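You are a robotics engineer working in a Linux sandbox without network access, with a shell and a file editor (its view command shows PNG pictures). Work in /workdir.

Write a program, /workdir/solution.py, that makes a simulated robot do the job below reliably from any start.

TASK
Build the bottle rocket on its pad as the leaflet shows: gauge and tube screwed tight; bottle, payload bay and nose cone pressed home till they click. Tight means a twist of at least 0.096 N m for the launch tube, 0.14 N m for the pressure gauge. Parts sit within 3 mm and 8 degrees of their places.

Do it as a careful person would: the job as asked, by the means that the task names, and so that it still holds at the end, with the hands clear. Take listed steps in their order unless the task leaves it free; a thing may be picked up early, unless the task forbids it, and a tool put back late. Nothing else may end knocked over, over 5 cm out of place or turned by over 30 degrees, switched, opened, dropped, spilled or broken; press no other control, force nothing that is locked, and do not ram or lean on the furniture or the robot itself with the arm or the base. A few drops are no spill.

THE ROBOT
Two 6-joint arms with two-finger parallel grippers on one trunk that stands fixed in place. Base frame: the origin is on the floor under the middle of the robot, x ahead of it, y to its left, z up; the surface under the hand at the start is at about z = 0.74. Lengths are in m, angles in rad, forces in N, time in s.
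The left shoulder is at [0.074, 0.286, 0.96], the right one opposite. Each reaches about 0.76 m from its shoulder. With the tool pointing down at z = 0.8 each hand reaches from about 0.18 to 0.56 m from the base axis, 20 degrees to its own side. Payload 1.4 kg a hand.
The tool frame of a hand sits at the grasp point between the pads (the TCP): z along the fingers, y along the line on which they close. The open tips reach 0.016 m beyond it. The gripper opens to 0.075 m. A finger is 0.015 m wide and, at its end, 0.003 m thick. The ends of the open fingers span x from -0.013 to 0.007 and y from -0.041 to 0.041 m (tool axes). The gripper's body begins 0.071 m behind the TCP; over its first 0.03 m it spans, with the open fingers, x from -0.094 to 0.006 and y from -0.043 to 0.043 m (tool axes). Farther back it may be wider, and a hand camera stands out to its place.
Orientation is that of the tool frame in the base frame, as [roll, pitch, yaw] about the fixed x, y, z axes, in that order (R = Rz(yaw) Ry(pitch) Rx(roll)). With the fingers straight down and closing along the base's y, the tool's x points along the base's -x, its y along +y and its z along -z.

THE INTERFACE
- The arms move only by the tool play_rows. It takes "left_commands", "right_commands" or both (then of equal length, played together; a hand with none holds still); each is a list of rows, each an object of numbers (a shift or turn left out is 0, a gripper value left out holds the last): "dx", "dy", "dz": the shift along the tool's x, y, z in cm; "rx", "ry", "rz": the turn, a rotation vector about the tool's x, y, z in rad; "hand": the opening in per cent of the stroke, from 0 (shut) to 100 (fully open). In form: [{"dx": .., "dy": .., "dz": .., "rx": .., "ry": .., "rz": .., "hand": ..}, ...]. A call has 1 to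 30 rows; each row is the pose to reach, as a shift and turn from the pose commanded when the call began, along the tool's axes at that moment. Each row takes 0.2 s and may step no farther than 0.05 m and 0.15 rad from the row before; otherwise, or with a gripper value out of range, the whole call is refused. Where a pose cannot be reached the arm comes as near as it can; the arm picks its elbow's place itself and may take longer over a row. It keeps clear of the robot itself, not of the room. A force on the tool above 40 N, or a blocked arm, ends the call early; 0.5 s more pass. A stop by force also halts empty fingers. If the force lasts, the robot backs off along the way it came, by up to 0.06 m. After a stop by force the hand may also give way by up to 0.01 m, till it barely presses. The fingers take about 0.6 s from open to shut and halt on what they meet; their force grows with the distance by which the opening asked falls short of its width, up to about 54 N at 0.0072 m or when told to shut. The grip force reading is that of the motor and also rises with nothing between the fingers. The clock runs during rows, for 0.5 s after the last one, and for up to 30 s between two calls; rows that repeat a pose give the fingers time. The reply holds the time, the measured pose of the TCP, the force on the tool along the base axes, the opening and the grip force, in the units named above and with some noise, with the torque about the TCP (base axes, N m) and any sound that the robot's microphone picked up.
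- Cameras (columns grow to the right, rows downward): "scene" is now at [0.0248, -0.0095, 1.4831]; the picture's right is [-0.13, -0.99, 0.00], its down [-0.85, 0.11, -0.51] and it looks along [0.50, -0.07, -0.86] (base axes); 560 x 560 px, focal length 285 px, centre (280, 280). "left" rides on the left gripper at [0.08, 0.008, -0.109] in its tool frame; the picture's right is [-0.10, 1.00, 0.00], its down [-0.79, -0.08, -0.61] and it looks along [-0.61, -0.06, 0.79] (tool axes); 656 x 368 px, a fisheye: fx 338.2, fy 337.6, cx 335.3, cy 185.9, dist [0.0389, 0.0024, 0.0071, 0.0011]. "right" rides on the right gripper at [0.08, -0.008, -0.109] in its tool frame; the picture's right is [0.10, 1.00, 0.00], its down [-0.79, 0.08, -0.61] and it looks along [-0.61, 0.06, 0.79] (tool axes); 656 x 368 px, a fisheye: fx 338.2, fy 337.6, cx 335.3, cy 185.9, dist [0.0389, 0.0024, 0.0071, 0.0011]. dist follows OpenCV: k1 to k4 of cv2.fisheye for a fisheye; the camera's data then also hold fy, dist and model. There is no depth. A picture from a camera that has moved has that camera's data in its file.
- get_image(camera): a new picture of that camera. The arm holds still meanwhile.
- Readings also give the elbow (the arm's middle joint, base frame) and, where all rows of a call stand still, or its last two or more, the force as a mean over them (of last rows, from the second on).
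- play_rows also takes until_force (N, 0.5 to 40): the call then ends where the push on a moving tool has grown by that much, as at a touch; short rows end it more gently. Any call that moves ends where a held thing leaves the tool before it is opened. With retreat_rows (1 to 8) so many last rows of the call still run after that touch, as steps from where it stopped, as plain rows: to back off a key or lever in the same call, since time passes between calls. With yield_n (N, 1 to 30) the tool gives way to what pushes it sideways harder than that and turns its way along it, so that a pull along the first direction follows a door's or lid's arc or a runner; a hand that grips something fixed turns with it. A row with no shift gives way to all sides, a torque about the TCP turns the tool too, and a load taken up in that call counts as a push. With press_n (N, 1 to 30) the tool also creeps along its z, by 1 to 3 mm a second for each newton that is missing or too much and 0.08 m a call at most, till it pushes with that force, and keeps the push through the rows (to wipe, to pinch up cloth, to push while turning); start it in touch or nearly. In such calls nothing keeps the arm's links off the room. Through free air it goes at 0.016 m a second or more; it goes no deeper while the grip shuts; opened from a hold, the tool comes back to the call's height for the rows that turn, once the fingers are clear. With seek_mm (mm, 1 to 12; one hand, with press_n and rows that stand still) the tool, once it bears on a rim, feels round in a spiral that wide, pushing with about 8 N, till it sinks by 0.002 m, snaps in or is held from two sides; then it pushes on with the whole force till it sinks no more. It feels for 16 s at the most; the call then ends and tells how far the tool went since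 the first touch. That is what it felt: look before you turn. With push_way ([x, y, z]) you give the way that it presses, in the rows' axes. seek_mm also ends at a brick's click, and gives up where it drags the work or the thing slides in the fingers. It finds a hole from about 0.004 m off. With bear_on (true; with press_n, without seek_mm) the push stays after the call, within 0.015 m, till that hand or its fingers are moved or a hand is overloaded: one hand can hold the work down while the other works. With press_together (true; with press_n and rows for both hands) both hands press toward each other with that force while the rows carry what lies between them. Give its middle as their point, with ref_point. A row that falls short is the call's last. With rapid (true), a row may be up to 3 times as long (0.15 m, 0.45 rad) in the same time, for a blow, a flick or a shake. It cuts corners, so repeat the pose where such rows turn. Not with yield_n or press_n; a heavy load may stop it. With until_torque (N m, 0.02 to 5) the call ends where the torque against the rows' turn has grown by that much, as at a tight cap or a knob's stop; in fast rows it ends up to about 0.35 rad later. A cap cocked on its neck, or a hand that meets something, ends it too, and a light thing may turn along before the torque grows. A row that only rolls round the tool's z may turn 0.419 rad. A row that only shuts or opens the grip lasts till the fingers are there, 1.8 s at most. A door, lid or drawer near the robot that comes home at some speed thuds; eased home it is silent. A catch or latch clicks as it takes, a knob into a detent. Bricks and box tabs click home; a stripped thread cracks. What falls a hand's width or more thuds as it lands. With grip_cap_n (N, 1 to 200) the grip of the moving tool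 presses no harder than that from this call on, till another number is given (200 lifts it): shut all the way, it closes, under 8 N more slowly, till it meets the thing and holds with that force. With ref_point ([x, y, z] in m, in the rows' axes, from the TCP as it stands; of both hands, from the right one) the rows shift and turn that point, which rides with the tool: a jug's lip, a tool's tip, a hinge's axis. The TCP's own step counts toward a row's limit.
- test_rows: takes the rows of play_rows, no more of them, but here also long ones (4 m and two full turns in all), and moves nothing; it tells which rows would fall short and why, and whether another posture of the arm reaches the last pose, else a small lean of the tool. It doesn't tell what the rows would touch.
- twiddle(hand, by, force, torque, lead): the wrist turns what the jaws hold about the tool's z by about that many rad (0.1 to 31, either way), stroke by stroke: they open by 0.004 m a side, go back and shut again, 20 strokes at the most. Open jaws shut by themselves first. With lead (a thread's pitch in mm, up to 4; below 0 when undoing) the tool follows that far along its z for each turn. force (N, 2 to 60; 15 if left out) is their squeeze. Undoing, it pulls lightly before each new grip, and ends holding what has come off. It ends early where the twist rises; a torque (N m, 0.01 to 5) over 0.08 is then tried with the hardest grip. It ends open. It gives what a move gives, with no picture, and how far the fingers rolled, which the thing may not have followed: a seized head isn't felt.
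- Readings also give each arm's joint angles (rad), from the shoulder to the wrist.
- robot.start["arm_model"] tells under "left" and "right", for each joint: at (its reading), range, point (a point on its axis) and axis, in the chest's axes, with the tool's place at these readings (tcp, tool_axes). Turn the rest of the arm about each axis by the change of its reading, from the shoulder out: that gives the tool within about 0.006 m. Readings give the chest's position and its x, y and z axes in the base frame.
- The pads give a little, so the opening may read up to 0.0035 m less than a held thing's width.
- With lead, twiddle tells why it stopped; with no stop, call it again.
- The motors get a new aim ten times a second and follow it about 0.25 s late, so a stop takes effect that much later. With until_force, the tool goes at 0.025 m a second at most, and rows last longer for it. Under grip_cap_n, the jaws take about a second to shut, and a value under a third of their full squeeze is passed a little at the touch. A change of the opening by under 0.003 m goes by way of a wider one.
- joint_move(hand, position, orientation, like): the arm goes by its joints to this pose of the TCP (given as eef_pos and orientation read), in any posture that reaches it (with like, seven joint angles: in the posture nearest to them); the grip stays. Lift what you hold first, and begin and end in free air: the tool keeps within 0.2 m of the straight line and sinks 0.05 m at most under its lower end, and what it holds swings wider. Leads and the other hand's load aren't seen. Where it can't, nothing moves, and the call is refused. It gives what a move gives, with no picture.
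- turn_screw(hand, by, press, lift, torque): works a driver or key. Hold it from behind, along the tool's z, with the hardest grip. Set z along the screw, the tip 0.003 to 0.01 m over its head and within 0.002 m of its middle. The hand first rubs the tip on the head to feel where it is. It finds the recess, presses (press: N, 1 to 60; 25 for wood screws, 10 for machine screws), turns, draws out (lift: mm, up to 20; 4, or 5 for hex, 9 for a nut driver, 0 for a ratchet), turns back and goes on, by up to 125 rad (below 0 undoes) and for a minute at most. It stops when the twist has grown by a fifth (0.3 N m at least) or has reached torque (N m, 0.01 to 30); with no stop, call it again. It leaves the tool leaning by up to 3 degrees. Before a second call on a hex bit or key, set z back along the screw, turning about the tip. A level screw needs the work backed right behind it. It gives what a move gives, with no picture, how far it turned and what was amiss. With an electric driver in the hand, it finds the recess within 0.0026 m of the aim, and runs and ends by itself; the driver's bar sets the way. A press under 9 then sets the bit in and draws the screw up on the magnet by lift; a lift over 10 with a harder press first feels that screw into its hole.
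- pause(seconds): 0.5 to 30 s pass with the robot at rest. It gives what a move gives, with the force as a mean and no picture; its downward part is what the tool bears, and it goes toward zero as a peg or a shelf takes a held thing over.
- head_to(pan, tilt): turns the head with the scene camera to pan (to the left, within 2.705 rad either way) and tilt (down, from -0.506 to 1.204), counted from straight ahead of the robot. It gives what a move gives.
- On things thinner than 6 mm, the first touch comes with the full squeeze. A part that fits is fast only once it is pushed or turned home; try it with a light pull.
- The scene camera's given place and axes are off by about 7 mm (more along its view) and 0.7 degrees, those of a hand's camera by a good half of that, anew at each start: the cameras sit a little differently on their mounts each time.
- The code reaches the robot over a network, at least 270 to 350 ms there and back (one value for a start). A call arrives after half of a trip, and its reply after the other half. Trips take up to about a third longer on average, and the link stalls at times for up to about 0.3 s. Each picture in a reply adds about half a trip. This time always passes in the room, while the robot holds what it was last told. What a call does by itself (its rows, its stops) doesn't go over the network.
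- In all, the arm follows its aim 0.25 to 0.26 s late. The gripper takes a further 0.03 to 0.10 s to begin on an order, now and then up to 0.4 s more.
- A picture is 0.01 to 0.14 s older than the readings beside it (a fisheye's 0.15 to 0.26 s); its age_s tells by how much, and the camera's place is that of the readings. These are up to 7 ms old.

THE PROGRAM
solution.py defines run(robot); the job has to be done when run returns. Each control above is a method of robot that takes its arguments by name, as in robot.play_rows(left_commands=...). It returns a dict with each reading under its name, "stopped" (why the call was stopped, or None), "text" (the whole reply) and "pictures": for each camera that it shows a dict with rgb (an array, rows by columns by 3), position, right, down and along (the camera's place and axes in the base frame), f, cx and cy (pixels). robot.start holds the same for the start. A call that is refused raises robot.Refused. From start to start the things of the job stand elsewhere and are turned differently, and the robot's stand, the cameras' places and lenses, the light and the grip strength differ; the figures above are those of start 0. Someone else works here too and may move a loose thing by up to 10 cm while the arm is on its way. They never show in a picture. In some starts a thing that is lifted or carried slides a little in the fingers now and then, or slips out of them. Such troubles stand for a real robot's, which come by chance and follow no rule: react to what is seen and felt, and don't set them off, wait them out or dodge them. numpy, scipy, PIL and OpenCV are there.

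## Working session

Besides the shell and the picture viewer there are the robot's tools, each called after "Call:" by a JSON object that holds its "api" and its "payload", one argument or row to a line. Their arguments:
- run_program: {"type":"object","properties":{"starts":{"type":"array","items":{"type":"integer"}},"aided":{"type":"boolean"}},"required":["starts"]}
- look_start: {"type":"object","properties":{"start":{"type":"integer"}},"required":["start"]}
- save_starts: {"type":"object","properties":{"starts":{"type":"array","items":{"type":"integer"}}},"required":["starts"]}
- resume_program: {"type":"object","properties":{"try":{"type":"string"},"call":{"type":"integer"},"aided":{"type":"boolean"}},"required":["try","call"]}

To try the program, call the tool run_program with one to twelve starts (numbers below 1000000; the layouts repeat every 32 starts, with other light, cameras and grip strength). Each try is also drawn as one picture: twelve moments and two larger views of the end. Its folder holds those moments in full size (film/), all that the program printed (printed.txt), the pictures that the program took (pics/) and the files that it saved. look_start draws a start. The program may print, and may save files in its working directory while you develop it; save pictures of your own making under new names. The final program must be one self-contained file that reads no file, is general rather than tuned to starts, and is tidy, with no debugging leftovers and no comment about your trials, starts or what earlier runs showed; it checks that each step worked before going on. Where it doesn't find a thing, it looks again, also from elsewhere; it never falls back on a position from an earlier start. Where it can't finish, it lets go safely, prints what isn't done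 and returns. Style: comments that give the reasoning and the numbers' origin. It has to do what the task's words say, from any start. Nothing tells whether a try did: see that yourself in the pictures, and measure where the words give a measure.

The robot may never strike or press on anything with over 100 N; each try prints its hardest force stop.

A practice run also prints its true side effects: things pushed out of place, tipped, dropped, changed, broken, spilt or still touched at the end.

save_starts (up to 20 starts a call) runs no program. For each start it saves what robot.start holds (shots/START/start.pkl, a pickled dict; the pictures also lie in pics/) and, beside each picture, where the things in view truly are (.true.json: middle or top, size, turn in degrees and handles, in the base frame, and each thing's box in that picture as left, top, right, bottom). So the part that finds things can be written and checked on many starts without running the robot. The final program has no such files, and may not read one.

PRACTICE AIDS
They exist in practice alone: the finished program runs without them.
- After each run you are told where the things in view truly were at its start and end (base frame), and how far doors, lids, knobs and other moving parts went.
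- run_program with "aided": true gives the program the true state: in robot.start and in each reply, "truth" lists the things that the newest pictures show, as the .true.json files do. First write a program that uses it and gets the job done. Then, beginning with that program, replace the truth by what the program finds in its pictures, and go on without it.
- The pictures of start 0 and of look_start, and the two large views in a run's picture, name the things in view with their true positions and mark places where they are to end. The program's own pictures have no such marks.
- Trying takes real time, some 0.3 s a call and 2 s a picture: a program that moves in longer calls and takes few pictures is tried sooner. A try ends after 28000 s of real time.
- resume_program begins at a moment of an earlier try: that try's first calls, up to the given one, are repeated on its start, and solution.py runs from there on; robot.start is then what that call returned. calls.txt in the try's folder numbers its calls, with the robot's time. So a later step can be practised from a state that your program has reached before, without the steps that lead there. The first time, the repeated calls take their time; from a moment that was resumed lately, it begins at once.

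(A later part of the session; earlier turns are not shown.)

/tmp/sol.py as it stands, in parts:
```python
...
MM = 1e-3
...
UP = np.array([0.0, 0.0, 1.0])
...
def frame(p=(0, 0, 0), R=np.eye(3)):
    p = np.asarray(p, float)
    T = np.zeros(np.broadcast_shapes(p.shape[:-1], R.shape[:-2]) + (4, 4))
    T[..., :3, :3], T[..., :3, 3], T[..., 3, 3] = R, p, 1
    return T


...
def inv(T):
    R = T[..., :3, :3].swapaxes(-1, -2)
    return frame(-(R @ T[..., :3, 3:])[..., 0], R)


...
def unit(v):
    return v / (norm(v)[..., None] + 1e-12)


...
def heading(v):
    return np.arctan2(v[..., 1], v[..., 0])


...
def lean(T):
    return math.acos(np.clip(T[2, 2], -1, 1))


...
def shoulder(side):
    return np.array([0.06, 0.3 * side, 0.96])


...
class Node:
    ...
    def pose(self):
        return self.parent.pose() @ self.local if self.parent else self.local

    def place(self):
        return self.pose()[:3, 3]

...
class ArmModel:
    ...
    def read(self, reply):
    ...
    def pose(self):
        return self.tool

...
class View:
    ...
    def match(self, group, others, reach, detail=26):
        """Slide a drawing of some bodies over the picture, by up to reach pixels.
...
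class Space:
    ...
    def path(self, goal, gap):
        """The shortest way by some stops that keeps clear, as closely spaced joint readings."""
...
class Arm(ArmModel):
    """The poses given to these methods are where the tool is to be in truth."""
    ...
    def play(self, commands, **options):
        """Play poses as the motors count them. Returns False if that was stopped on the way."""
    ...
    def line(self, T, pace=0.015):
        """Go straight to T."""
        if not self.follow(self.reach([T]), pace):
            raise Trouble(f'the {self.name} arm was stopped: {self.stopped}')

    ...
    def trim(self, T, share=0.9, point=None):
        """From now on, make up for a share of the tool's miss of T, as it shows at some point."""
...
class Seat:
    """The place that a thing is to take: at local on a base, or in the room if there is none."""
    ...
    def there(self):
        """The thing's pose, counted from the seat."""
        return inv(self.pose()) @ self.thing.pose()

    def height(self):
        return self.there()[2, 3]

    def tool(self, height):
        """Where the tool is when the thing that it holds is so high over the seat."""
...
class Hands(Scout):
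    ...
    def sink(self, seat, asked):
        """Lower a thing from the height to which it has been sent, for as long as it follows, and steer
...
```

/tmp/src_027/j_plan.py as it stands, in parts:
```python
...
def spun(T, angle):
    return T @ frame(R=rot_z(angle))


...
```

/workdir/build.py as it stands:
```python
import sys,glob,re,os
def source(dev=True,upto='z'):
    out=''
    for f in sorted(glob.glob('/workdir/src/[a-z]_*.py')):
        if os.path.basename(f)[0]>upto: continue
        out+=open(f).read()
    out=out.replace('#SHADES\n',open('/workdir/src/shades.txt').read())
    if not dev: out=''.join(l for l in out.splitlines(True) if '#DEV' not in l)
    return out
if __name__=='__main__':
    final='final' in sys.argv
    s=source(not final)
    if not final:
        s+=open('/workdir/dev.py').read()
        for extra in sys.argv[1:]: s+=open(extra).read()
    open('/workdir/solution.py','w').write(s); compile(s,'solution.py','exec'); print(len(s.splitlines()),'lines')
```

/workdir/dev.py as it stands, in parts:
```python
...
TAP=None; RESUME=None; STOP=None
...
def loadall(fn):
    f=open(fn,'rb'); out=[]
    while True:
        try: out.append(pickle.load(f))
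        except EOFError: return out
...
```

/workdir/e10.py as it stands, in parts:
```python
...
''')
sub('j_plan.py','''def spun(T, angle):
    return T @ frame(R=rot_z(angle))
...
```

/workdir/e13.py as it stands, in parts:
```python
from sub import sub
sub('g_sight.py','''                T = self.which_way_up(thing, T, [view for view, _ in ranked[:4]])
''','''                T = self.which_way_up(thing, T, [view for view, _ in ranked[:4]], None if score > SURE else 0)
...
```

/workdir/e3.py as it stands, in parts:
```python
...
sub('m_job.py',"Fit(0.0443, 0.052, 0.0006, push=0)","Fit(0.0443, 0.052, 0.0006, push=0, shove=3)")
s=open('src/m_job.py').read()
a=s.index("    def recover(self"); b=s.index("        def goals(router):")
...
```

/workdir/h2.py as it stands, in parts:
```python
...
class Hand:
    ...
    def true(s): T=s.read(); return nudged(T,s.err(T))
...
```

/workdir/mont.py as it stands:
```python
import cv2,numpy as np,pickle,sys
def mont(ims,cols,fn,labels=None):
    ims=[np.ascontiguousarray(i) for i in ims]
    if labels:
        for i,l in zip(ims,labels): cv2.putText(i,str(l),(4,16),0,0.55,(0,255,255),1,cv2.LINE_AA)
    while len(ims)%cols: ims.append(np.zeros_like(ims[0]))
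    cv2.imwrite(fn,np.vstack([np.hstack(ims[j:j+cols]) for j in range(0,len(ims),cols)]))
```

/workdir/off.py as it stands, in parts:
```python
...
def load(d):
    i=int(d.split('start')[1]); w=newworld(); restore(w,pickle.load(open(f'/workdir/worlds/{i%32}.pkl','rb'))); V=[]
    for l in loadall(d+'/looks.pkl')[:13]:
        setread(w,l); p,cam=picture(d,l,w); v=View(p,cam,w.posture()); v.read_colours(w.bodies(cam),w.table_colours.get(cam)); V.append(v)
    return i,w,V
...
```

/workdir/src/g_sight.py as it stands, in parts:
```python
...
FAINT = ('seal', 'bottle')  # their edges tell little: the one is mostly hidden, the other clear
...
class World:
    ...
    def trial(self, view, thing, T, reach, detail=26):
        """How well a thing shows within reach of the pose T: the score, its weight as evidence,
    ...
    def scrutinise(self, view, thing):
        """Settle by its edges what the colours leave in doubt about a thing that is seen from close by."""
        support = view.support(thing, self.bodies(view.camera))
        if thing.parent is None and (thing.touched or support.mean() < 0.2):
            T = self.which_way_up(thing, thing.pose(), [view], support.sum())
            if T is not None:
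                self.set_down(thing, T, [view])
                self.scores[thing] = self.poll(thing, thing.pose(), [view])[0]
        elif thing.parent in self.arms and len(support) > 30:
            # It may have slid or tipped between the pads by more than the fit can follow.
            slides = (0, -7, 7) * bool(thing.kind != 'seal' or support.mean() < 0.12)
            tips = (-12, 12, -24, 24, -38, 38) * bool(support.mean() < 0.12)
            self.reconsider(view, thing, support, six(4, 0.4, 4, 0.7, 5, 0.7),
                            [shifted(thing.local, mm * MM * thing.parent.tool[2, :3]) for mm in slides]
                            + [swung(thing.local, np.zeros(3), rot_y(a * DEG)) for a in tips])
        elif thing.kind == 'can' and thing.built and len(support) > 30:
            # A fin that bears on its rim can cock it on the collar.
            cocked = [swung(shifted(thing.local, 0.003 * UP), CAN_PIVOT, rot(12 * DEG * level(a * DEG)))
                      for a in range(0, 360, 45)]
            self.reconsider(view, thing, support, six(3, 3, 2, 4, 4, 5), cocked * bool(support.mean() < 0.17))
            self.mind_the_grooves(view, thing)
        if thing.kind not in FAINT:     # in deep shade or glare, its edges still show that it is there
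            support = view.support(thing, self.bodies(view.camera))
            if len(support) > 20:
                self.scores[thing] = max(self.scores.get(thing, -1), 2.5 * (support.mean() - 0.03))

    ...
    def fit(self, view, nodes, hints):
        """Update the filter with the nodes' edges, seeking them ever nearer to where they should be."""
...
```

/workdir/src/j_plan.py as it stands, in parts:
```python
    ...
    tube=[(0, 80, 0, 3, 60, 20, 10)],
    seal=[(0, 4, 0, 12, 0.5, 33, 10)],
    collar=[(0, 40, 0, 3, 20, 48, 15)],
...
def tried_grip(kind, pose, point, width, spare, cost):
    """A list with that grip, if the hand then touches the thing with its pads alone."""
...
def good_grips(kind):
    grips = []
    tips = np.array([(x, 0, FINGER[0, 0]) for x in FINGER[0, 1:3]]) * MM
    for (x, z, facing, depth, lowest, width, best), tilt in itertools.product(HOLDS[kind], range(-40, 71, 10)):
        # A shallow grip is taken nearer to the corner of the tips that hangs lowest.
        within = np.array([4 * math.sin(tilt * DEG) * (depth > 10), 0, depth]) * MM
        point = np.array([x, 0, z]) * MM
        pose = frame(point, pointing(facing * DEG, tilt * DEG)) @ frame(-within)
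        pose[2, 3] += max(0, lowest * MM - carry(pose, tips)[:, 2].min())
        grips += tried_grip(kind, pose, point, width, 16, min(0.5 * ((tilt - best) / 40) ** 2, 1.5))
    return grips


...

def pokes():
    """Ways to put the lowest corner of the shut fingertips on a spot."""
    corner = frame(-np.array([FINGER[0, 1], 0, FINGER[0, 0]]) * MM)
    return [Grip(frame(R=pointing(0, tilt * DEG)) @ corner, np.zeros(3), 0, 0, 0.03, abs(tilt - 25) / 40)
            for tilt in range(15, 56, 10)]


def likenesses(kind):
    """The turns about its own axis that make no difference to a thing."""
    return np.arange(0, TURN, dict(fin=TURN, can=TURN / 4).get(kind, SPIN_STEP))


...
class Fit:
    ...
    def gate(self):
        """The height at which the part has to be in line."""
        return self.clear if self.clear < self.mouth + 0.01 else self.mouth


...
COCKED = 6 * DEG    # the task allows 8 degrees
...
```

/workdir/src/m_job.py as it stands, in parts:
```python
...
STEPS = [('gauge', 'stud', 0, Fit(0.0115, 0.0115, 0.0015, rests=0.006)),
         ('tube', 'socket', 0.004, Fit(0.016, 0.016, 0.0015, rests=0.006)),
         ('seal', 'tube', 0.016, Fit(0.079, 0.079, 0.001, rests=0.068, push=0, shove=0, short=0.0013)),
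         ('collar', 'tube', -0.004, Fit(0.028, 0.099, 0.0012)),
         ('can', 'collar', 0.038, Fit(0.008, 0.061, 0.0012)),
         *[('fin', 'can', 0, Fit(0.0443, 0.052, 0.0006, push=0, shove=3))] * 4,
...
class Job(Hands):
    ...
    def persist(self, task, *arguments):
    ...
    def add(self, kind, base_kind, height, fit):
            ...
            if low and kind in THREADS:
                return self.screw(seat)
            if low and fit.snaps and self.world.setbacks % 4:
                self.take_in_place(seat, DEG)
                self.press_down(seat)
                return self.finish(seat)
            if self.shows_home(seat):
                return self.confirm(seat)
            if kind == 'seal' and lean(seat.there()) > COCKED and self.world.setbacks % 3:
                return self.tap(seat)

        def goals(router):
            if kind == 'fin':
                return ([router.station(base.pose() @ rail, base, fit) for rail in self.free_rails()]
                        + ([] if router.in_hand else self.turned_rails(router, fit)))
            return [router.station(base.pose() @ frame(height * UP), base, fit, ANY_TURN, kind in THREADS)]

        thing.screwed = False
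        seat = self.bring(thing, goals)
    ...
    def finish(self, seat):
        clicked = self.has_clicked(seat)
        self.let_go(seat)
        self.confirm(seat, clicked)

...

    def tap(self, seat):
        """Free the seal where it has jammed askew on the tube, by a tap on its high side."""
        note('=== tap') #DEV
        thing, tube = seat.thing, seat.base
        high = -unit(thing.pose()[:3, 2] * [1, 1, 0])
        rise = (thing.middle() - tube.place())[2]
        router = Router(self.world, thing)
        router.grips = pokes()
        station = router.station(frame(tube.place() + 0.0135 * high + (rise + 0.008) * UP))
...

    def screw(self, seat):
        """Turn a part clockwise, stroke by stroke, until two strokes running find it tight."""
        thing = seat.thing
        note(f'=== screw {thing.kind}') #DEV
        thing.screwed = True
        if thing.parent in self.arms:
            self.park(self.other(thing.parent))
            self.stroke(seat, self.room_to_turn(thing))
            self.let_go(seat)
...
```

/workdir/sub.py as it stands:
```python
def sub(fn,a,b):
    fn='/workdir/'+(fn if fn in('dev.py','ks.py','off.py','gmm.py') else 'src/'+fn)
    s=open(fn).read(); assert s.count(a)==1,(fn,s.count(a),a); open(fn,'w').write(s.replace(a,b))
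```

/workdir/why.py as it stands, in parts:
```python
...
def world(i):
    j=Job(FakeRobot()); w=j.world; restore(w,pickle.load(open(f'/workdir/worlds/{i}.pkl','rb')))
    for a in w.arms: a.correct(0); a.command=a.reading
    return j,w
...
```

```bash
cd /workdir; cat > /tmp/e.py <<'EOF'
from sub import sub
import re
sub('g_sight.py', """        if thing.kind not in FAINT:     # in deep shade""", """        elif thing.kind == 'seal' and thing.parent and thing in self.scores:
            # The shadow at the socket's foot can pass for it, so only the very spot counts.
            self.scores[thing] = self.trial(view, thing, thing.pose(), 0.001)[0]
        if thing.kind not in FAINT:     # in deep shade""")
s=open('src/m_job.py').read()
a=s.index("    def tap(self, seat):"); b=s.index("    def screw(self, seat):")
s=s[:a]+s[b:]
s=s.replace("""            if kind == 'seal' and lean(seat.there()) > COCKED and self.world.setbacks % 3:
                return self.tap(seat)
""","")
open('src/m_job.py','w').write(s)
s=open('src/j_plan.py').read()
a=s.index("def pokes():"); b=s.index("def likenesses(kind):")
s=s[:a]+s[b:]
open('src/j_plan.py','w').write(s)
sub('j_plan.py', "seal=[(0, 4, 0, 12, 0.5, 33, 10)],", "seal=[(0, 4, 0, 12, 0.5, 33, 10), (0, 4, 0, 3, -20, 33, 10)],")
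sub('j_plan.py', """        grips += tried_grip(kind, pose, point, width, 16, min(0.5 * ((tilt - best) / 40) ** 2, 1.5))""",
"""        cost = min(0.5 * ((tilt - best) / 40) ** 2, 1.5) + 0.6 * (depth > 10)
        grips += tried_grip(kind, pose, point, width, 16, cost)""")
EOF
python3 /tmp/e.py; grep -n "elif thing.parent in self.arms and len" -B8 -A22 src/g_sight.py | sed -n 9,32p
cat > x_seal.py <<'EOF'
RESUME=('038_start111',306)
def STOP(job):
    V=[l.split() for l in open('/workdir/variants.txt') if l.strip()]; open('/workdir/variants.txt','w').write(''.join(' '.join(v)+'\n' for v in V[1:]))
    ex,ey,short,rec=map(float,V[0])
    thing,base=job.parts['seal'],job.parts['tube']; arm=thing.parent; fit=dataclasses.replace(STEPS[2][3],short=short*MM)
    seat=Seat(thing,base,spun(frame(.016*UP),heading((inv(base.pose())@thing.pose())[:3,0])),fit); thing.seat=seat
    start=fit.gate()+0.0115; T=arm.tool
    near=unit(np.cross(T[:3,1],UP)); near*=np.sign(near@(shoulder(arm.side)-T[:3,3])); side=np.cross(UP,near)
    seat.aside=(ex*near+ey*side)*MM
    arm.line(seat.tool(start+0.015),0.01); arm.line(seat.tool(start+0.004)); arm.trim(seat.tool(start+0.004),0.7); arm.line(seat.tool(start))
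    rows=[]; line=arm.line
    def spy(*a,**k):
        line(*a,**k); d=(thing.place()-base.place())*1e3; rows.append('%.0f:%.1f,%.1f'%(seat.height()*1e3,d@near,d@side))
    arm.line=spy; job.sink(seat,start); arm.line=line
    TAP.get_image(camera='left'); t=[t for t in TAP.truth if t['name']=='neck seal']
    print(V[0],' '.join(rows[3:]),'| true',t and (t[0]['tilt'],round((t[0]['centre'][2]-.786)*1e3,1)))
    if rec:
        try: job.finish(seat)
        except Trouble: job.persist(job.add,*STEPS[2])
    raise Enough
EOF
printf "1.2 0 1.3 0\n0.5 0.8 1.3 0\n-2 0 0 1\n" > variants.txt; python3 build.py x_seal.py
```

```text
299:        elif thing.parent in self.arms and len(support) > 30:
300-            # It may have slid or tipped between the pads by more than the fit can follow.
301-            slides = (0, -7, 7) * bool(thing.kind != 'seal' or support.mean() < 0.12)
302-            tips = (-12, 12, -24, 24, -38, 38) * bool(support.mean() < 0.12)
303-            self.reconsider(view, thing, support, six(4, 0.4, 4, 0.7, 5, 0.7),
304-                            [shifted(thing.local, mm * MM * thing.parent.tool[2, :3]) for mm in slides]
305-                            + [swung(thing.local, np.zeros(3), rot_y(a * DEG)) for a in tips])
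306-        elif thing.kind == 'can' and thing.built and len(support) > 30:
307-            # A fin that bears on its rim can cock it on the collar.
308-            cocked = [swung(shifted(thing.local, 0.003 * UP), CAN_PIVOT, rot(12 * DEG * level(a * DEG)))
309-                      for a in range(0, 360, 45)]
310-            self.reconsider(view, thing, support, six(3, 3, 2, 4, 4, 5), cocked * bool(support.mean() < 0.17))
311-            self.mind_the_grooves(view, thing)
312-        elif thing.kind == 'seal' and thing.parent and thing in self.scores:
313-            # The shadow at the socket's foot can pass for it, so only the very spot counts.
314-            self.scores[thing] = self.trial(view, thing, thing.pose(), 0.001)[0]
315-        if thing.kind not in FAINT:     # in deep shade or glare, its edges still show that it is there
316-            support = view.support(thing, self.bodies(view.camera))
317-            if len(support) > 20:
318-                self.scores[thing] = max(self.scores.get(thing, -1), 2.5 * (support.mean() - 0.03))
319-
320-    def reconsider(self, view, thing, support, sigma, options):
321-        """Move a thing to one of some other places on its parent, if its edges show clearly better there."""
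2963 lines
```

Call:
{"api": "resume_program", "payload": {
  "try": "038_start111",
  "call": 306,
  "aided": true
}}

```text
start 111: the program ran to its end; ended at 566 s after 4 calls; force stops 0; side effects: br seal is still touched; picture: runs/040_start111/film.png
truly, at the start (base frame, m): launch pad middle [0.485, -0.114, 0.761], turned -92.0 degrees; neck seal middle [0.638, -0.129, 0.744], turned -2.0 degrees; release collar middle [0.447, 0.1, 0.763], turned -106.0 degrees; fin can middle [0.449, 0.211, 0.771], turned -143.0 degrees; rocket fin middle [0.356, -0.313, 0.778], turned -87.0 degrees; rocket fin middle [0.398, -0.311, 0.778], turned -87.0 degrees; rocket fin middle [0.44, -0.309, 0.778], turned -87.0 degrees; rocket fin middle [0.482, -0.307, 0.778], turned -87.0 degrees; ballast weight middle [0.352, -0.162, 0.749], turned -138.0 degrees; rolled parachute middle [0.649, -0.247, 0.757], turned 174.0 degrees; launch tube middle [0.71, 0.076, 0.793], turned -109.0 degrees; rocket bottle middle [0.718, 0.308, 0.809], turned 174.0 degrees; payload bay middle [0.646, -0.331, 0.756], turned 30.0 degrees; nose cone middle [0.497, -0.412, 0.786], turned -126.0 degrees; pressure gauge middle [0.552, 0.111, 0.754], turned -176.0 degrees; fin holder middle [0.419, -0.308, 0.747], turned -87.0 degrees
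truly, at the end (base frame, m): launch pad middle [0.482, -0.113, 0.761], turned -93.0 degrees; neck seal middle [0.48, -0.076, 0.875], turned -20.0 degrees; release collar middle [0.447, 0.1, 0.763], turned -106.0 degrees; fin can middle [0.449, 0.211, 0.771], turned -143.0 degrees; rocket fin middle [0.356, -0.313, 0.778], turned -87.0 degrees; rocket fin middle [0.398, -0.311, 0.778], turned -87.0 degrees; rocket fin middle [0.44, -0.309, 0.778], turned -87.0 degrees; rocket fin middle [0.482, -0.307, 0.778], turned -87.0 degrees; ballast weight middle [0.352, -0.162, 0.749], turned -138.0 degrees; rolled parachute middle [0.649, -0.247, 0.757], turned 174.0 degrees; launch tube middle [0.483, -0.075, 0.814], turned -105.0 degrees; rocket bottle middle [0.718, 0.308, 0.809], turned 174.0 degrees; payload bay middle [0.646, -0.331, 0.756], turned 30.0 degrees; nose cone middle [0.497, -0.412, 0.786], turned -126.0 degrees; pressure gauge middle [0.444, -0.184, 0.776], turned 167.0 degrees; fin holder middle [0.419, -0.308, 0.747], turned -87.0 degrees
f k!='rgb'},camera=w.state.members.index(camera),focus=[w.state.members.index(t) for t in focus],search=widely,truth=TAP.truth,grip=JOB.grip and JOB.grip.__dict__),LOOKS); LOOKS.flush()
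    ~~~~~~~~~~~^^^^^^^^^^^^^^^^^^^^^^^^^^^^^^^^^^^^^^^^^^^^^^^^^^^^^^^^^^^^^^^^^^^^^^^^^^^^^^^^^^^^^^^^^^^^^^^^^^^^^^^^^^^^^^^^^^^^^^^^^^^^^^^^^^^^^^^^^^^^^^^^^^^^^^^^^^^^^^^^^^^^^^^^^^^^^^^^^^^^^^^^^^^^^^^^^^^^^^^^^^^^^^^^^^^^^^^^^^^^^^^^^^^^^^^^^^^^^^^
AttributeError: Can't get local object 'STOP.<locals>.spy'
 | cpu 0 real 0 min
```

Call:
{"api": "resume_program", "payload": {
  "try": "038_start111",
  "call": 306,
  "aided": true
}}

```text
start 111: the program ran to its end; ended at 566 s after 4 calls; force stops 0; side effects: br seal is still touched; picture: runs/041_start111/film.png
truly, at the start (base frame, m): launch pad middle [0.485, -0.114, 0.761], turned -92.0 degrees; neck seal middle [0.638, -0.129, 0.744], turned -2.0 degrees; release collar middle [0.447, 0.1, 0.763], turned -106.0 degrees; fin can middle [0.449, 0.211, 0.771], turned -143.0 degrees; rocket fin middle [0.356, -0.313, 0.778], turned -87.0 degrees; rocket fin middle [0.398, -0.311, 0.778], turned -87.0 degrees; rocket fin middle [0.44, -0.309, 0.778], turned -87.0 degrees; rocket fin middle [0.482, -0.307, 0.778], turned -87.0 degrees; ballast weight middle [0.352, -0.162, 0.749], turned -138.0 degrees; rolled parachute middle [0.649, -0.247, 0.757], turned 174.0 degrees; launch tube middle [0.71, 0.076, 0.793], turned -109.0 degrees; rocket bottle middle [0.718, 0.308, 0.809], turned 174.0 degrees; payload bay middle [0.646, -0.331, 0.756], turned 30.0 degrees; nose cone middle [0.497, -0.412, 0.786], turned -126.0 degrees; pressure gauge middle [0.552, 0.111, 0.754], turned -176.0 degrees; fin holder middle [0.419, -0.308, 0.747], turned -87.0 degrees
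truly, at the end (base frame, m): launch pad middle [0.482, -0.113, 0.761], turned -93.0 degrees; neck seal middle [0.481, -0.076, 0.875], turned -20.0 degrees; release collar middle [0.447, 0.1, 0.763], turned -106.0 degrees; fin can middle [0.449, 0.211, 0.771], turned -143.0 degrees; rocket fin middle [0.356, -0.313, 0.778], turned -87.0 degrees; rocket fin middle [0.398, -0.311, 0.778], turned -87.0 degrees; rocket fin middle [0.44, -0.309, 0.778], turned -87.0 degrees; rocket fin middle [0.482, -0.307, 0.778], turned -87.0 degrees; ballast weight middle [0.352, -0.162, 0.749], turned -138.0 degrees; rolled parachute middle [0.649, -0.247, 0.757], turned 174.0 degrees; launch tube middle [0.483, -0.075, 0.814], turned -105.0 degrees; rocket bottle middle [0.718, 0.308, 0.809], turned 174.0 degrees; payload bay middle [0.646, -0.331, 0.756], turned 30.0 degrees; nose cone middle [0.497, -0.412, 0.786], turned -126.0 degrees; pressure gauge middle [0.444, -0.184, 0.776], turned 167.0 degrees; fin holder middle [0.419, -0.308, 0.747], turned -87.0 degrees
f k!='rgb'},camera=w.state.members.index(camera),focus=[w.state.members.index(t) for t in focus],search=widely,truth=TAP.truth,grip=JOB.grip and JOB.grip.__dict__),LOOKS); LOOKS.flush()
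    ~~~~~~~~~~~^^^^^^^^^^^^^^^^^^^^^^^^^^^^^^^^^^^^^^^^^^^^^^^^^^^^^^^^^^^^^^^^^^^^^^^^^^^^^^^^^^^^^^^^^^^^^^^^^^^^^^^^^^^^^^^^^^^^^^^^^^^^^^^^^^^^^^^^^^^^^^^^^^^^^^^^^^^^^^^^^^^^^^^^^^^^^^^^^^^^^^^^^^^^^^^^^^^^^^^^^^^^^^^^^^^^^^^^^^^^^^^^^^^^^^^^^^^^^^^
AttributeError: Can't get local object 'STOP.<locals>.spy'
 | cpu 0 real 0 min
```

Call:
{"api": "resume_program", "payload": {
  "try": "038_start111",
  "call": 306,
  "aided": true
}}

```text
start 111: the program ran to its end; ended at 566 s after 4 calls; force stops 0; side effects: br seal is still touched; picture: runs/042_start111/film.png
truly, at the start (base frame, m): launch pad middle [0.485, -0.114, 0.761], turned -92.0 degrees; neck seal middle [0.638, -0.129, 0.744], turned -2.0 degrees; release collar middle [0.447, 0.1, 0.763], turned -106.0 degrees; fin can middle [0.449, 0.211, 0.771], turned -143.0 degrees; rocket fin middle [0.356, -0.313, 0.778], turned -87.0 degrees; rocket fin middle [0.398, -0.311, 0.778], turned -87.0 degrees; rocket fin middle [0.44, -0.309, 0.778], turned -87.0 degrees; rocket fin middle [0.482, -0.307, 0.778], turned -87.0 degrees; ballast weight middle [0.352, -0.162, 0.749], turned -138.0 degrees; rolled parachute middle [0.649, -0.247, 0.757], turned 174.0 degrees; launch tube middle [0.71, 0.076, 0.793], turned -109.0 degrees; rocket bottle middle [0.718, 0.308, 0.809], turned 174.0 degrees; payload bay middle [0.646, -0.331, 0.756], turned 30.0 degrees; nose cone middle [0.497, -0.412, 0.786], turned -126.0 degrees; pressure gauge middle [0.552, 0.111, 0.754], turned -176.0 degrees; fin holder middle [0.419, -0.308, 0.747], turned -87.0 degrees
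truly, at the end (base frame, m): launch pad middle [0.482, -0.113, 0.761], turned -93.0 degrees; neck seal middle [0.484, -0.074, 0.875], turned -20.0 degrees; release collar middle [0.447, 0.1, 0.763], turned -106.0 degrees; fin can middle [0.449, 0.211, 0.771], turned -143.0 degrees; rocket fin middle [0.356, -0.313, 0.778], turned -87.0 degrees; rocket fin middle [0.398, -0.311, 0.778], turned -87.0 degrees; rocket fin middle [0.44, -0.309, 0.778], turned -87.0 degrees; rocket fin middle [0.482, -0.307, 0.778], turned -87.0 degrees; ballast weight middle [0.352, -0.162, 0.749], turned -138.0 degrees; rolled parachute middle [0.649, -0.247, 0.757], turned 174.0 degrees; launch tube middle [0.483, -0.075, 0.814], turned -105.0 degrees; rocket bottle middle [0.718, 0.308, 0.809], turned 174.0 degrees; payload bay middle [0.646, -0.331, 0.756], turned 30.0 degrees; nose cone middle [0.497, -0.412, 0.786], turned -126.0 degrees; pressure gauge middle [0.444, -0.184, 0.776], turned 167.0 degrees; fin holder middle [0.419, -0.308, 0.747], turned -87.0 degrees
f k!='rgb'},camera=w.state.members.index(camera),focus=[w.state.members.index(t) for t in focus],search=widely,truth=TAP.truth,grip=JOB.grip and JOB.grip.__dict__),LOOKS); LOOKS.flush()
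    ~~~~~~~~~~~^^^^^^^^^^^^^^^^^^^^^^^^^^^^^^^^^^^^^^^^^^^^^^^^^^^^^^^^^^^^^^^^^^^^^^^^^^^^^^^^^^^^^^^^^^^^^^^^^^^^^^^^^^^^^^^^^^^^^^^^^^^^^^^^^^^^^^^^^^^^^^^^^^^^^^^^^^^^^^^^^^^^^^^^^^^^^^^^^^^^^^^^^^^^^^^^^^^^^^^^^^^^^^^^^^^^^^^^^^^^^^^^^^^^^^^^^^^^^^^
AttributeError: Can't get local object 'STOP.<locals>.spy'
 | cpu 0 real 0 min
```

```bash
cd /workdir; python3 - <<'EOF'
s=open('x_seal.py').read()
s=s.replace("line=arm.line\n","line=Arm.line\n").replace("arm.line=spy; job.sink(seat,start); arm.line=line","Arm.line=spy; job.sink(seat,start); Arm.line=line")
open('x_seal.py','w').write(s)
EOF
printf "1.2 0 1.3 0\n0.5 0.8 1.3 0\n-2 0 0 1\n" > variants.txt; python3 build.py x_seal.py
```

```text
2963 lines
```

Call:
{"api": "resume_program", "payload": {
  "try": "038_start111",
  "call": 306,
  "aided": true
}}

```text
start 111: the program ran to its end; ended at 579 s after 18 calls; force stops 0; side effects: br seal is still touched; picture: runs/043_start111/film.png
truly, at the start (base frame, m): launch pad middle [0.485, -0.114, 0.761], turned -92.0 degrees; neck seal middle [0.638, -0.129, 0.744], turned -2.0 degrees; release collar middle [0.447, 0.1, 0.763], turned -106.0 degrees; fin can middle [0.449, 0.211, 0.771], turned -143.0 degrees; rocket fin middle [0.356, -0.313, 0.778], turned -87.0 degrees; rocket fin middle [0.398, -0.311, 0.778], turned -87.0 degrees; rocket fin middle [0.44, -0.309, 0.778], turned -87.0 degrees; rocket fin middle [0.482, -0.307, 0.778], turned -87.0 degrees; ballast weight middle [0.352, -0.162, 0.749], turned -138.0 degrees; rolled parachute middle [0.649, -0.247, 0.757], turned 174.0 degrees; launch tube middle [0.71, 0.076, 0.793], turned -109.0 degrees; rocket bottle middle [0.718, 0.308, 0.809], turned 174.0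 degrees; payload bay middle [0.646, -0.331, 0.756], turned 30.0 degrees; nose cone middle [0.497, -0.412, 0.786], turned -126.0 degrees; pressure gauge middle [0.552, 0.111, 0.754], turned -176.0 degrees; fin holder middle [0.419, -0.308, 0.747], turned -87.0 degrees
truly, at the end (base frame, m): launch pad middle [0.482, -0.113, 0.761], turned -93.0 degrees; neck seal middle [0.483, -0.075, 0.852], turned -20.0 degrees; release collar middle [0.447, 0.1, 0.763], turned -106.0 degrees; fin can middle [0.449, 0.211, 0.771], turned -143.0 degrees; rocket fin middle [0.356, -0.313, 0.778], turned -87.0 degrees; rocket fin middle [0.398, -0.311, 0.778], turned -87.0 degrees; rocket fin middle [0.44, -0.309, 0.778], turned -87.0 degrees; rocket fin middle [0.482, -0.307, 0.778], turned -87.0 degrees; ballast weight middle [0.352, -0.162, 0.749], turned -138.0 degrees; rolled parachute middle [0.649, -0.247, 0.757], turned 174.0 degrees; launch tube middle [0.483, -0.075, 0.814], turned -105.0 degrees; rocket bottle middle [0.718, 0.308, 0.809], turned 174.0 degrees; payload bay middle [0.646, -0.331, 0.756], turned 30.0 degrees; nose cone middle [0.497, -0.412, 0.786], turned -126.0 degrees; pressure gauge middle [0.444, -0.184, 0.776], turned 167.0 degrees; fin holder middle [0.419, -0.308, 0.747], turned -87.0 degrees
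['1.2', '0', '1.3', '0'] 83:2.7,-0.1 82:2.0,-0.6 80:1.7,0.2 78:1.8,0.2 77:0.4,0.1 74:0.6,0.4 68:0.0,0.7 | true (7, 66.0)
END Enough() | cpu 1 real 1 min
```

Call:
{"api": "resume_program", "payload": {
  "try": "038_start111",
  "call": 306,
  "aided": true
}}

```text
start 111: the program ran to its end; ended at 581 s after 20 calls; force stops 0; side effects: br seal is still touched; picture: runs/044_start111/film.png
truly, at the start (base frame, m): launch pad middle [0.485, -0.114, 0.761], turned -92.0 degrees; neck seal middle [0.638, -0.129, 0.744], turned -2.0 degrees; release collar middle [0.447, 0.1, 0.763], turned -106.0 degrees; fin can middle [0.449, 0.211, 0.771], turned -143.0 degrees; rocket fin middle [0.356, -0.313, 0.778], turned -87.0 degrees; rocket fin middle [0.398, -0.311, 0.778], turned -87.0 degrees; rocket fin middle [0.44, -0.309, 0.778], turned -87.0 degrees; rocket fin middle [0.482, -0.307, 0.778], turned -87.0 degrees; ballast weight middle [0.352, -0.162, 0.749], turned -138.0 degrees; rolled parachute middle [0.649, -0.247, 0.757], turned 174.0 degrees; launch tube middle [0.71, 0.076, 0.793], turned -109.0 degrees; rocket bottle middle [0.718, 0.308, 0.809], turned 174.0 degrees; payload bay middle [0.646, -0.331, 0.756], turned 30.0 degrees; nose cone middle [0.497, -0.412, 0.786], turned -126.0 degrees; pressure gauge middle [0.552, 0.111, 0.754], turned -176.0 degrees; fin holder middle [0.419, -0.308, 0.747], turned -87.0 degrees
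truly, at the end (base frame, m): launch pad middle [0.482, -0.113, 0.761], turned -93.0 degrees; neck seal middle [0.485, -0.075, 0.858], turned -17.0 degrees; release collar middle [0.447, 0.1, 0.763], turned -106.0 degrees; fin can middle [0.449, 0.211, 0.771], turned -143.0 degrees; rocket fin middle [0.356, -0.313, 0.778], turned -87.0 degrees; rocket fin middle [0.398, -0.311, 0.778], turned -87.0 degrees; rocket fin middle [0.44, -0.309, 0.778], turned -87.0 degrees; rocket fin middle [0.482, -0.307, 0.778], turned -87.0 degrees; ballast weight middle [0.352, -0.162, 0.749], turned -138.0 degrees; rolled parachute middle [0.649, -0.247, 0.757], turned 174.0 degrees; launch tube middle [0.484, -0.075, 0.814], turned -105.0 degrees; rocket bottle middle [0.718, 0.308, 0.809], turned 174.0 degrees; payload bay middle [0.646, -0.331, 0.756], turned 30.0 degrees; nose cone middle [0.497, -0.412, 0.786], turned -126.0 degrees; pressure gauge middle [0.444, -0.184, 0.776], turned 167.0 degrees; fin holder middle [0.419, -0.308, 0.747], turned -87.0 degrees
['0.5', '0.8', '1.3', '0'] 83:1.6,0.5 81:1.0,0.3 79:2.1,0.9 78:1.3,1.0 77:-0.0,0.9 75:-0.8,0.7 73:-1.3,0.1 71:-1.7,0.4 70:-1.8,0.2 | true (23, 72.0)
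END Enough() | cpu 1 real 1 min
```

Call:
{"api": "resume_program", "payload": {
  "try": "038_start111",
  "call": 306,
  "aided": true
}}

```text
start 111: the program ran to its end; ended at 767 s after 130 calls; force stops 0; side effects: none; picture: runs/045_start111/film.png
truly, at the start (base frame, m): launch pad middle [0.485, -0.114, 0.761], turned -92.0 degrees; neck seal middle [0.638, -0.129, 0.744], turned -2.0 degrees; release collar middle [0.447, 0.1, 0.763], turned -106.0 degrees; fin can middle [0.449, 0.211, 0.771], turned -143.0 degrees; rocket fin middle [0.356, -0.313, 0.778], turned -87.0 degrees; rocket fin middle [0.398, -0.311, 0.778], turned -87.0 degrees; rocket fin middle [0.44, -0.309, 0.778], turned -87.0 degrees; rocket fin middle [0.482, -0.307, 0.778], turned -87.0 degrees; ballast weight middle [0.352, -0.162, 0.749], turned -138.0 degrees; rolled parachute middle [0.649, -0.247, 0.757], turned 174.0 degrees; launch tube middle [0.71, 0.076, 0.793], turned -109.0 degrees; rocket bottle middle [0.718, 0.308, 0.809], turned 174.0 degrees; payload bay middle [0.646, -0.331, 0.756], turned 30.0 degrees; nose cone middle [0.497, -0.412, 0.786], turned -126.0 degrees; pressure gauge middle [0.552, 0.111, 0.754], turned -176.0 degrees; fin holder middle [0.419, -0.308, 0.747], turned -87.0 degrees
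truly, at the end (base frame, m): launch pad middle [0.482, -0.113, 0.761], turned -93.0 degrees; neck seal middle [0.483, -0.075, 0.786], turned 15.0 degrees; release collar middle [0.447, 0.1, 0.763], turned -106.0 degrees; fin can middle [0.449, 0.211, 0.771], turned -143.0 degrees; rocket fin middle [0.356, -0.313, 0.778], turned -87.0 degrees; rocket fin middle [0.398, -0.311, 0.778], turned -87.0 degrees; rocket fin middle [0.44, -0.309, 0.778], turned -87.0 degrees; rocket fin middle [0.482, -0.307, 0.778], turned -87.0 degrees; ballast weight middle [0.352, -0.162, 0.749], turned -138.0 degrees; rolled parachute middle [0.649, -0.247, 0.757], turned 174.0 degrees; launch tube middle [0.483, -0.075, 0.814], turned -105.0 degrees; rocket bottle middle [0.718, 0.308, 0.809], turned 174.0 degrees; payload bay middle [0.646, -0.331, 0.756], turned 30.0 degrees; nose cone middle [0.497, -0.412, 0.786], turned -126.0 degrees; pressure gauge middle [0.444, -0.184, 0.776], turned 167.0 degrees; fin holder middle [0.419, -0.308, 0.747], turned -87.0 degrees
['-2', '0', '0', '1'] 82:-1.8,-0.1 81:-3.1,-2.1 80:-2.6,0.3 77:-2.2,0.6 77:-3.0,0.3 76:-2.9,0.4 75:-3.0,0.1 74:-3.4,0.3 73:-3.7,0.4 72:-4.8,-0.7 | true (36, 73.0)
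338 seal; 349 !the seal is not well between the fingers; 356 seek seal; 368 !no way to bring the seal to its place; 368 seal; 386 !the seal is not well between the fingers; 407 !the right arm was stopped: stopped in row 4 (right hand): the held ; 410 seal+; END Enough() | cpu 24 real 4 min
```

```bash
cd /workdir; grep -v "  to \|find" runs/045_start111/log.txt | cut -c1-140 | tail -42; awk -F'[][]' '$2>=150 && $2<=225' runs/038_start110/log.txt | cut -c1-190
```

```text
[377] look r | seal 0.25 e[ 3.1 -3.8 -0.4] t28/36
[382] look r | seal 0.44 e[ 3.2 -3.9 -0.3] t29/36
[384]   >> stopped in row 5 (right hand): the held thing left the tool; the commanded pose is now the measured one
[384] gap 39.5
[386] TROUBLE the seal is not well between the fingers
[386] === seal
[386] home? seal [0. 0. 0.] lean 0.0 score nan
[386] helper worth 2.3 far 0.25
[388] look l | seal -0.44 e[  1.3  -5.7 -73. ] t0/36
[389] look r | seal -0.45 e[  1.3  -5.7 -73. ] t0/36
[389] home? seal [0. 0. 0.] lean 0.0 score -0.44
[389] helper worth 2.7 far 0.2
[392] look l | seal -0.36 e[  1.3  -5.7 -72.9] t0/36
[393] look r | seal -0.46 e[  1.2  -5.7 -72.9] t0/36
[393] home? seal [0. 0. 0.] lean 0.0 score -0.36
[393] home? seal [ 0.6  0.4 73.5] lean 31.9 score 0.44
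[393] leg 3.6 right tilt 50 goal
[396] look r | seal 0.49 e[ 3.3 -4.2  0.1] t32/36
[403] look r | seal 0.59 e[ 3.4 -4.3  0.1] t32/36
[406] gap 31.7
[407]   >> stopped in row 4 (right hand): the held thing left the tool; the commanded pose is now the measured one
[407] TROUBLE the right arm was stopped: stopped in row 4 (right hand): the held thing left the tool; the commanded pose is now the measured
[410] look r | seal 0.67 e[ 4.1 -4.3  0.8] t32/31
[410] === seal
[410] leg 3.2 right tilt 50 goal
[413] look r | seal 0.59 e[ 2.8 -3.9  0.7] t1/3 | tube 0.99 e[ 4.1 -3.9 -0.1] t0/0
[415] helper worth 1.3 far 0.25
[416] aligned seal aside [0. 0. 0.]
[417] look r | seal 0.59 e[ 3.4 -4.5  1.6] t0/1 | tube 0.84 e[ 4.1 -3.8 -0.1] t0/0
[418] look l | seal 0.57 e[ 3.6 -3.9  1.2] t0/1 | tube 0.85 e[ 4.  -3.8 -0.1] t0/0
[421] look r | seal 0.59 e[ 4.  -3.4  0.7] t0/1 | tube 0.69 e[ 4.  -3.8 -0.1] t0/0
[422] look l | seal 0.58 e[ 3.8 -3.4  0.7] t0/1 | tube 0.76 e[ 3.9 -3.8 -0.1] t0/0
[435] look l | seal nan e[ 3.1 -3.5  3.1] t0/0
[436] look r | seal 0.60 e[ 3.3 -4.   0.4] t1/0
[436] home? seal [-0.1  0.1  0.4] lean 0.9 score 0.60
Traceback (most recent call last):
  File "solution.py", line 2939, in run
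    try: (STOP or Job.work)(job); job.wind_up()
         ~~~~~~~~~~~~~~~~~~^^^^^
  File "solution.py", line 2963, in STOP
    raise Enough
<run_path>.Enough
[150] look r | gauge 0.91 e[ 3.  -7.8  0.7] t0/0
[150] home? gauge [-0.7  0.6 -0.1] lean 0.5 score 0.91
[150] mark
[150] === tube
[150] leg 9.1 left tilt 75 goal
[154] look l | tube -0.00 e[  7.7 -10.    0.8] t0/0
[154] TROUBLE the tube is not where it was
[154] === tube
[154] === seek tube
[161]   find tube [(0.72, [0.75, 0.07]), (0.66, [0.75, 0.07])] stand
[161] leg 8.5 left tilt 75 goal
[163] look l | tube 0.01 e[  8.5 -10.4  -0. ] t1/0
[163] TROUBLE the tube is not where it was
[163] === tube
[163] === seek tube
[175]   find tube [(0.79, [0.75, 0.07]), (0.72, [0.75, 0.07])] stand
[175] leg 9.9 left tilt 75 goal
[178] look l | tube 0.00 e[  7.7 -10.2   0.4] t1/0
[178] TROUBLE the tube is not where it was
[178] === tube
[178] === seek tube
[195]   find tube [(0.8, [0.75, 0.07]), (0.73, [0.75, 0.07])] stand
[195] leg 9.7 left tilt 75 goal
[197] look l | tube 0.02 e[  7.5 -10.7   0.7] t1/0
[197] TROUBLE the tube is not where it was
[197] === tube
[197] === seek tube
[220]   find tube [(0.77, [0.75, 0.07]), (0.7, [0.75, 0.07])] stand
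[220] leg 9.9 left tilt 75 goal
[222] look l | tube 0.03 e[  8.1 -10.4   0.2] t1/0
[222] TROUBLE the tube is not where it was
[222] === tube
[222] === seek tube
```

```bash
cd /workdir; export OMP_NUM_THREADS=1 OPENBLAS_NUM_THREADS=1; cat > sg2.py <<'EOF'
exec(open('/workdir/off.py').read())
import re
for d in sorted(glob.glob('runs/038_*')+glob.glob('runs/04[3-9]_*')+glob.glob('runs/05*')):
    if not os.path.exists(d+'/moves.pkl'): continue
    M={m['n']:m for m in loadall(d+'/moves.pkl')}; on=False; row=[]
    for l in open(d+'/log.txt',errors='ignore').read().split('\n')+['[0] aligned end']:
        if 'aligned' in l:
            if row: print(d[5:].ljust(12),' '.join(row))
            row=[]; on='seal' in l
        m=re.match(r'\[(\d+)\]   to (\S+) h (\S+)',l)
        if on and m and float(m[3])<81: row.append('%.1f:%.1f/%.0f'%(float(m[3]),M[int(m[1])]['gap']*1e3,M[int(m[1])]['force'][2]))
EOF
python3 sg2.py; python3 - <<'EOF'
import json,glob
for f in sorted(glob.glob('/workdir/shots/0/pics/*.true.json'))[:3]:
    d=json.load(open(f))
    for t in (d if isinstance(d,list) else d.get('things',d)):
        if 'seal' in str(t.get('name')) or 'tube' in str(t.get('name')): print(t)
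EOF
```

```text
038_start109 78.8:31.3/0 78.0:31.3/-0 76.3:31.3/1 72.9:32.0/2 70.6:32.0/1
038_start111 80.9:30.6/1 79.0:30.6/-1 77.8:30.6/1 77.3:31.0/1 76.4:31.5/1 75.7:31.5/1 74.3:31.5/2 72.8:31.5/5 72.2:31.5/6 71.7:31.5/5
038_start111 80.9:31.2/-1 78.9:31.2/2 77.5:31.2/0 76.8:31.5/0 74.4:32.5/0 69.0:32.5/1
038_start112 79.2:30.6/1 78.0:30.6/2 76.8:30.6/1 76.0:30.2/1 74.7:30.6/2 72.0:31.7/3 70.5:32.4/4
038_start113 80.8:31.0/0 80.9:31.0/0 80.1:31.0/1 78.9:30.7/0 76.6:31.2/-0 75.6:32.0/1 73.3:32.0/1 68.8:32.0/1
038_start114 80.2:31.4/-0 78.6:31.4/1 77.0:31.4/1 76.2:31.4/2 73.9:31.7/1
038_start119 80.7:30.4/1 78.7:30.4/0 76.9:30.4/1 76.6:30.4/1 75.8:31.1/1 75.4:31.5/2 75.1:31.5/3 73.2:31.5/3 71.5:31.8/4 71.3:31.5/5 71.0:31.5/7 71.0:31.5/8
038_start120 80.8:30.9/1 78.1:30.9/1 77.4:30.8/1 75.8:31.5/2 74.9:32.0/2 73.0:32.0/4 72.5:31.9/5 71.7:31.9/5 70.6:31.9/5
038_start121 79.5:31.0/1 76.8:31.0/2 75.7:31.0/3 75.0:31.8/1 67.9:32.3/1
038_start122 79.6:31.0/-0 77.6:31.0/-0 76.6:31.0/0 75.7:31.0/1 73.9:31.3/1 68.4:32.0/0
038_start126 80.1:31.2/1 78.0:31.1/1 77.1:30.9/2 75.3:31.1/1 74.3:31.2/2 66.0:31.7/0
038_start127 80.6:31.3/0 77.7:31.3/1 77.3:31.3/0 76.8:31.3/2 75.9:32.0/1 75.1:32.5/2 74.3:32.5/2 72.6:32.5/4 72.1:32.5/5 71.8:32.5/5
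038_start127 78.8:31.3/1 77.0:31.3/-1 76.5:32.1/1 76.4:32.6/0 75.2:32.6/2 73.8:32.6/2 72.8:32.6/5 72.2:32.6/6
038_start127 78.6:30.9/1 76.9:30.9/0 76.3:30.9/-0 75.5:32.1/2 75.1:32.1/1 74.9:32.1/2 72.6:32.1/4 72.2:32.1/4
038_start127 79.1:31.3/1 78.1:31.3/0 75.4:31.6/1 73.4:32.5/2 70.1:32.5/2
043_start111 80.2:30.6/1 78.2:30.6/2 77.1:30.8/2 74.4:31.5/-0 67.6:31.5/0
044_start111 80.9:30.6/1 79.4:30.6/1 78.3:30.6/0 76.5:30.6/1 75.0:31.0/-0 72.7:31.5/4 70.7:31.5/6 70.3:31.5/6
045_start111 80.1:30.6/2 77.4:30.6/1 76.6:31.0/2 75.9:31.7/1 75.4:31.7/2 74.4:31.5/4 72.8:31.5/7 72.1:31.7/7
045_start111 80.8:31.0/0 78.6:31.0/0 78.4:31.0/1 77.1:31.0/1 76.3:31.0/1 74.6:31.0/2 68.5:31.0/1
{'name': 'neck seal', 'centre': [0.291, -0.08, 0.744], 'size': [0.033, 0.033, 0.008], 'yaw': -3.0, 'tilt': 0, 'foot_top_z': [0.74, 0.748], 'box': [190, 48, 222, 80]}
{'name': 'launch tube', 'centre': [0.534, 0.166, 0.793], 'size': [0.02, 0.02, 0.095], 'yaw': -56.0, 'tilt': 0, 'foot_top_z': [0.746, 0.841], 'box': [415, 198, 428, 242]}
{'name': 'neck seal', 'centre': [0.291, -0.08, 0.744], 'size': [0.033, 0.033, 0.008], 'yaw': -3.0, 'tilt': 0, 'foot_top_z': [0.74, 0.748], 'box': [524, 34, 556, 68]}
{'name': 'launch tube', 'centre': [0.534, 0.166, 0.793], 'size': [0.02, 0.02, 0.095], 'yaw': -56.0, 'tilt': 0, 'foot_top_z': [0.746, 0.841], 'box': [589, 219, 629, 267]}
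{'name': 'neck seal', 'centre': [0.291, -0.08, 0.744], 'size': [0.033, 0.033, 0.008], 'yaw': -3.0, 'tilt': 0, 'foot_top_z': [0.74, 0.748], 'box': [282, 326, 294, 339]}
{'name': 'launch tube', 'centre': [0.534, 0.166, 0.793], 'size': [0.02, 0.02, 0.095], 'yaw': -56.0, 'tilt': 0, 'foot_top_z': [0.746, 0.841]}
```

```bash
cd /workdir; python3 - <<'EOF'
s=open('x_seal.py').read()
s=s.replace("ex,ey,short,rec=","ex,ey,short,rec,cap=").replace("    rows=[];","    arm.play([arm.command]*2,grip_cap_n=cap)\n    rows=[];").replace("'%.0f:%.1f,%.1f'%(seat.height()*1e3,d@near,d@side)","'%.0f:%.1f,%.1f/%.1f'%(seat.height()*1e3,d@near,d@side,arm.gap*1e3)")
open('x_seal.py','w').write(s)
EOF
printf "0.5 0.8 1.3 0 1\n0 0 0 0 1\n0 -0.6 0.8 0 1\n" > variants.txt; python3 build.py x_seal.py
```

```text
2964 lines
```

Call:
{"api": "resume_program", "payload": {
  "try": "038_start111",
  "call": 306,
  "aided": true
}}

```text
start 111: the program ran to its end; ended at 582 s after 20 calls; force stops 0; side effects: br seal is still touched; picture: runs/046_start111/film.png
truly, at the start (base frame, m): launch pad middle [0.485, -0.114, 0.761], turned -92.0 degrees; neck seal middle [0.638, -0.129, 0.744], turned -2.0 degrees; release collar middle [0.447, 0.1, 0.763], turned -106.0 degrees; fin can middle [0.449, 0.211, 0.771], turned -143.0 degrees; rocket fin middle [0.356, -0.313, 0.778], turned -87.0 degrees; rocket fin middle [0.398, -0.311, 0.778], turned -87.0 degrees; rocket fin middle [0.44, -0.309, 0.778], turned -87.0 degrees; rocket fin middle [0.482, -0.307, 0.778], turned -87.0 degrees; ballast weight middle [0.352, -0.162, 0.749], turned -138.0 degrees; rolled parachute middle [0.649, -0.247, 0.757], turned 174.0 degrees; launch tube middle [0.71, 0.076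, 0.793], turned -109.0 degrees; rocket bottle middle [0.718, 0.308, 0.809], turned 174.0 degrees; payload bay middle [0.646, -0.331, 0.756], turned 30.0 degrees; nose cone middle [0.497, -0.412, 0.786], turned -126.0 degrees; pressure gauge middle [0.552, 0.111, 0.754], turned -176.0 degrees; fin holder middle [0.419, -0.308, 0.747], turned -87.0 degrees
truly, at the end (base frame, m): launch pad middle [0.482, -0.113, 0.761], turned -93.0 degrees; neck seal middle [0.484, -0.076, 0.857], turned -27.0 degrees; release collar middle [0.447, 0.1, 0.763], turned -106.0 degrees; fin can middle [0.449, 0.211, 0.771], turned -143.0 degrees; rocket fin middle [0.356, -0.313, 0.778], turned -87.0 degrees; rocket fin middle [0.398, -0.311, 0.778], turned -87.0 degrees; rocket fin middle [0.44, -0.309, 0.778], turned -87.0 degrees; rocket fin middle [0.482, -0.307, 0.778], turned -87.0 degrees; ballast weight middle [0.352, -0.162, 0.749], turned -138.0 degrees; rolled parachute middle [0.649, -0.247, 0.757], turned 174.0 degrees; launch tube middle [0.483, -0.075, 0.814], turned -105.0 degrees; rocket bottle middle [0.718, 0.308, 0.809], turned 174.0 degrees; payload bay middle [0.646, -0.331, 0.756], turned 30.0 degrees; nose cone middle [0.497, -0.412, 0.786], turned -126.0 degrees; pressure gauge middle [0.444, -0.184, 0.776], turned 167.0 degrees; fin holder middle [0.419, -0.308, 0.747], turned -87.0 degrees
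['0.5', '0.8', '1.3', '0', '1'] 83:1.3,0.8/30.6 81:2.3,0.8/30.6 79:1.7,1.1/30.6 78:0.9,1.3/30.8 77:-0.3,0.8/30.4 75:-1.7,0.8/30.4 74:-2.6,1.0/30.4 71:-5.7,0.8/30.6 | true (13, 71.0)
END Enough() | cpu 1 real 1 min
```

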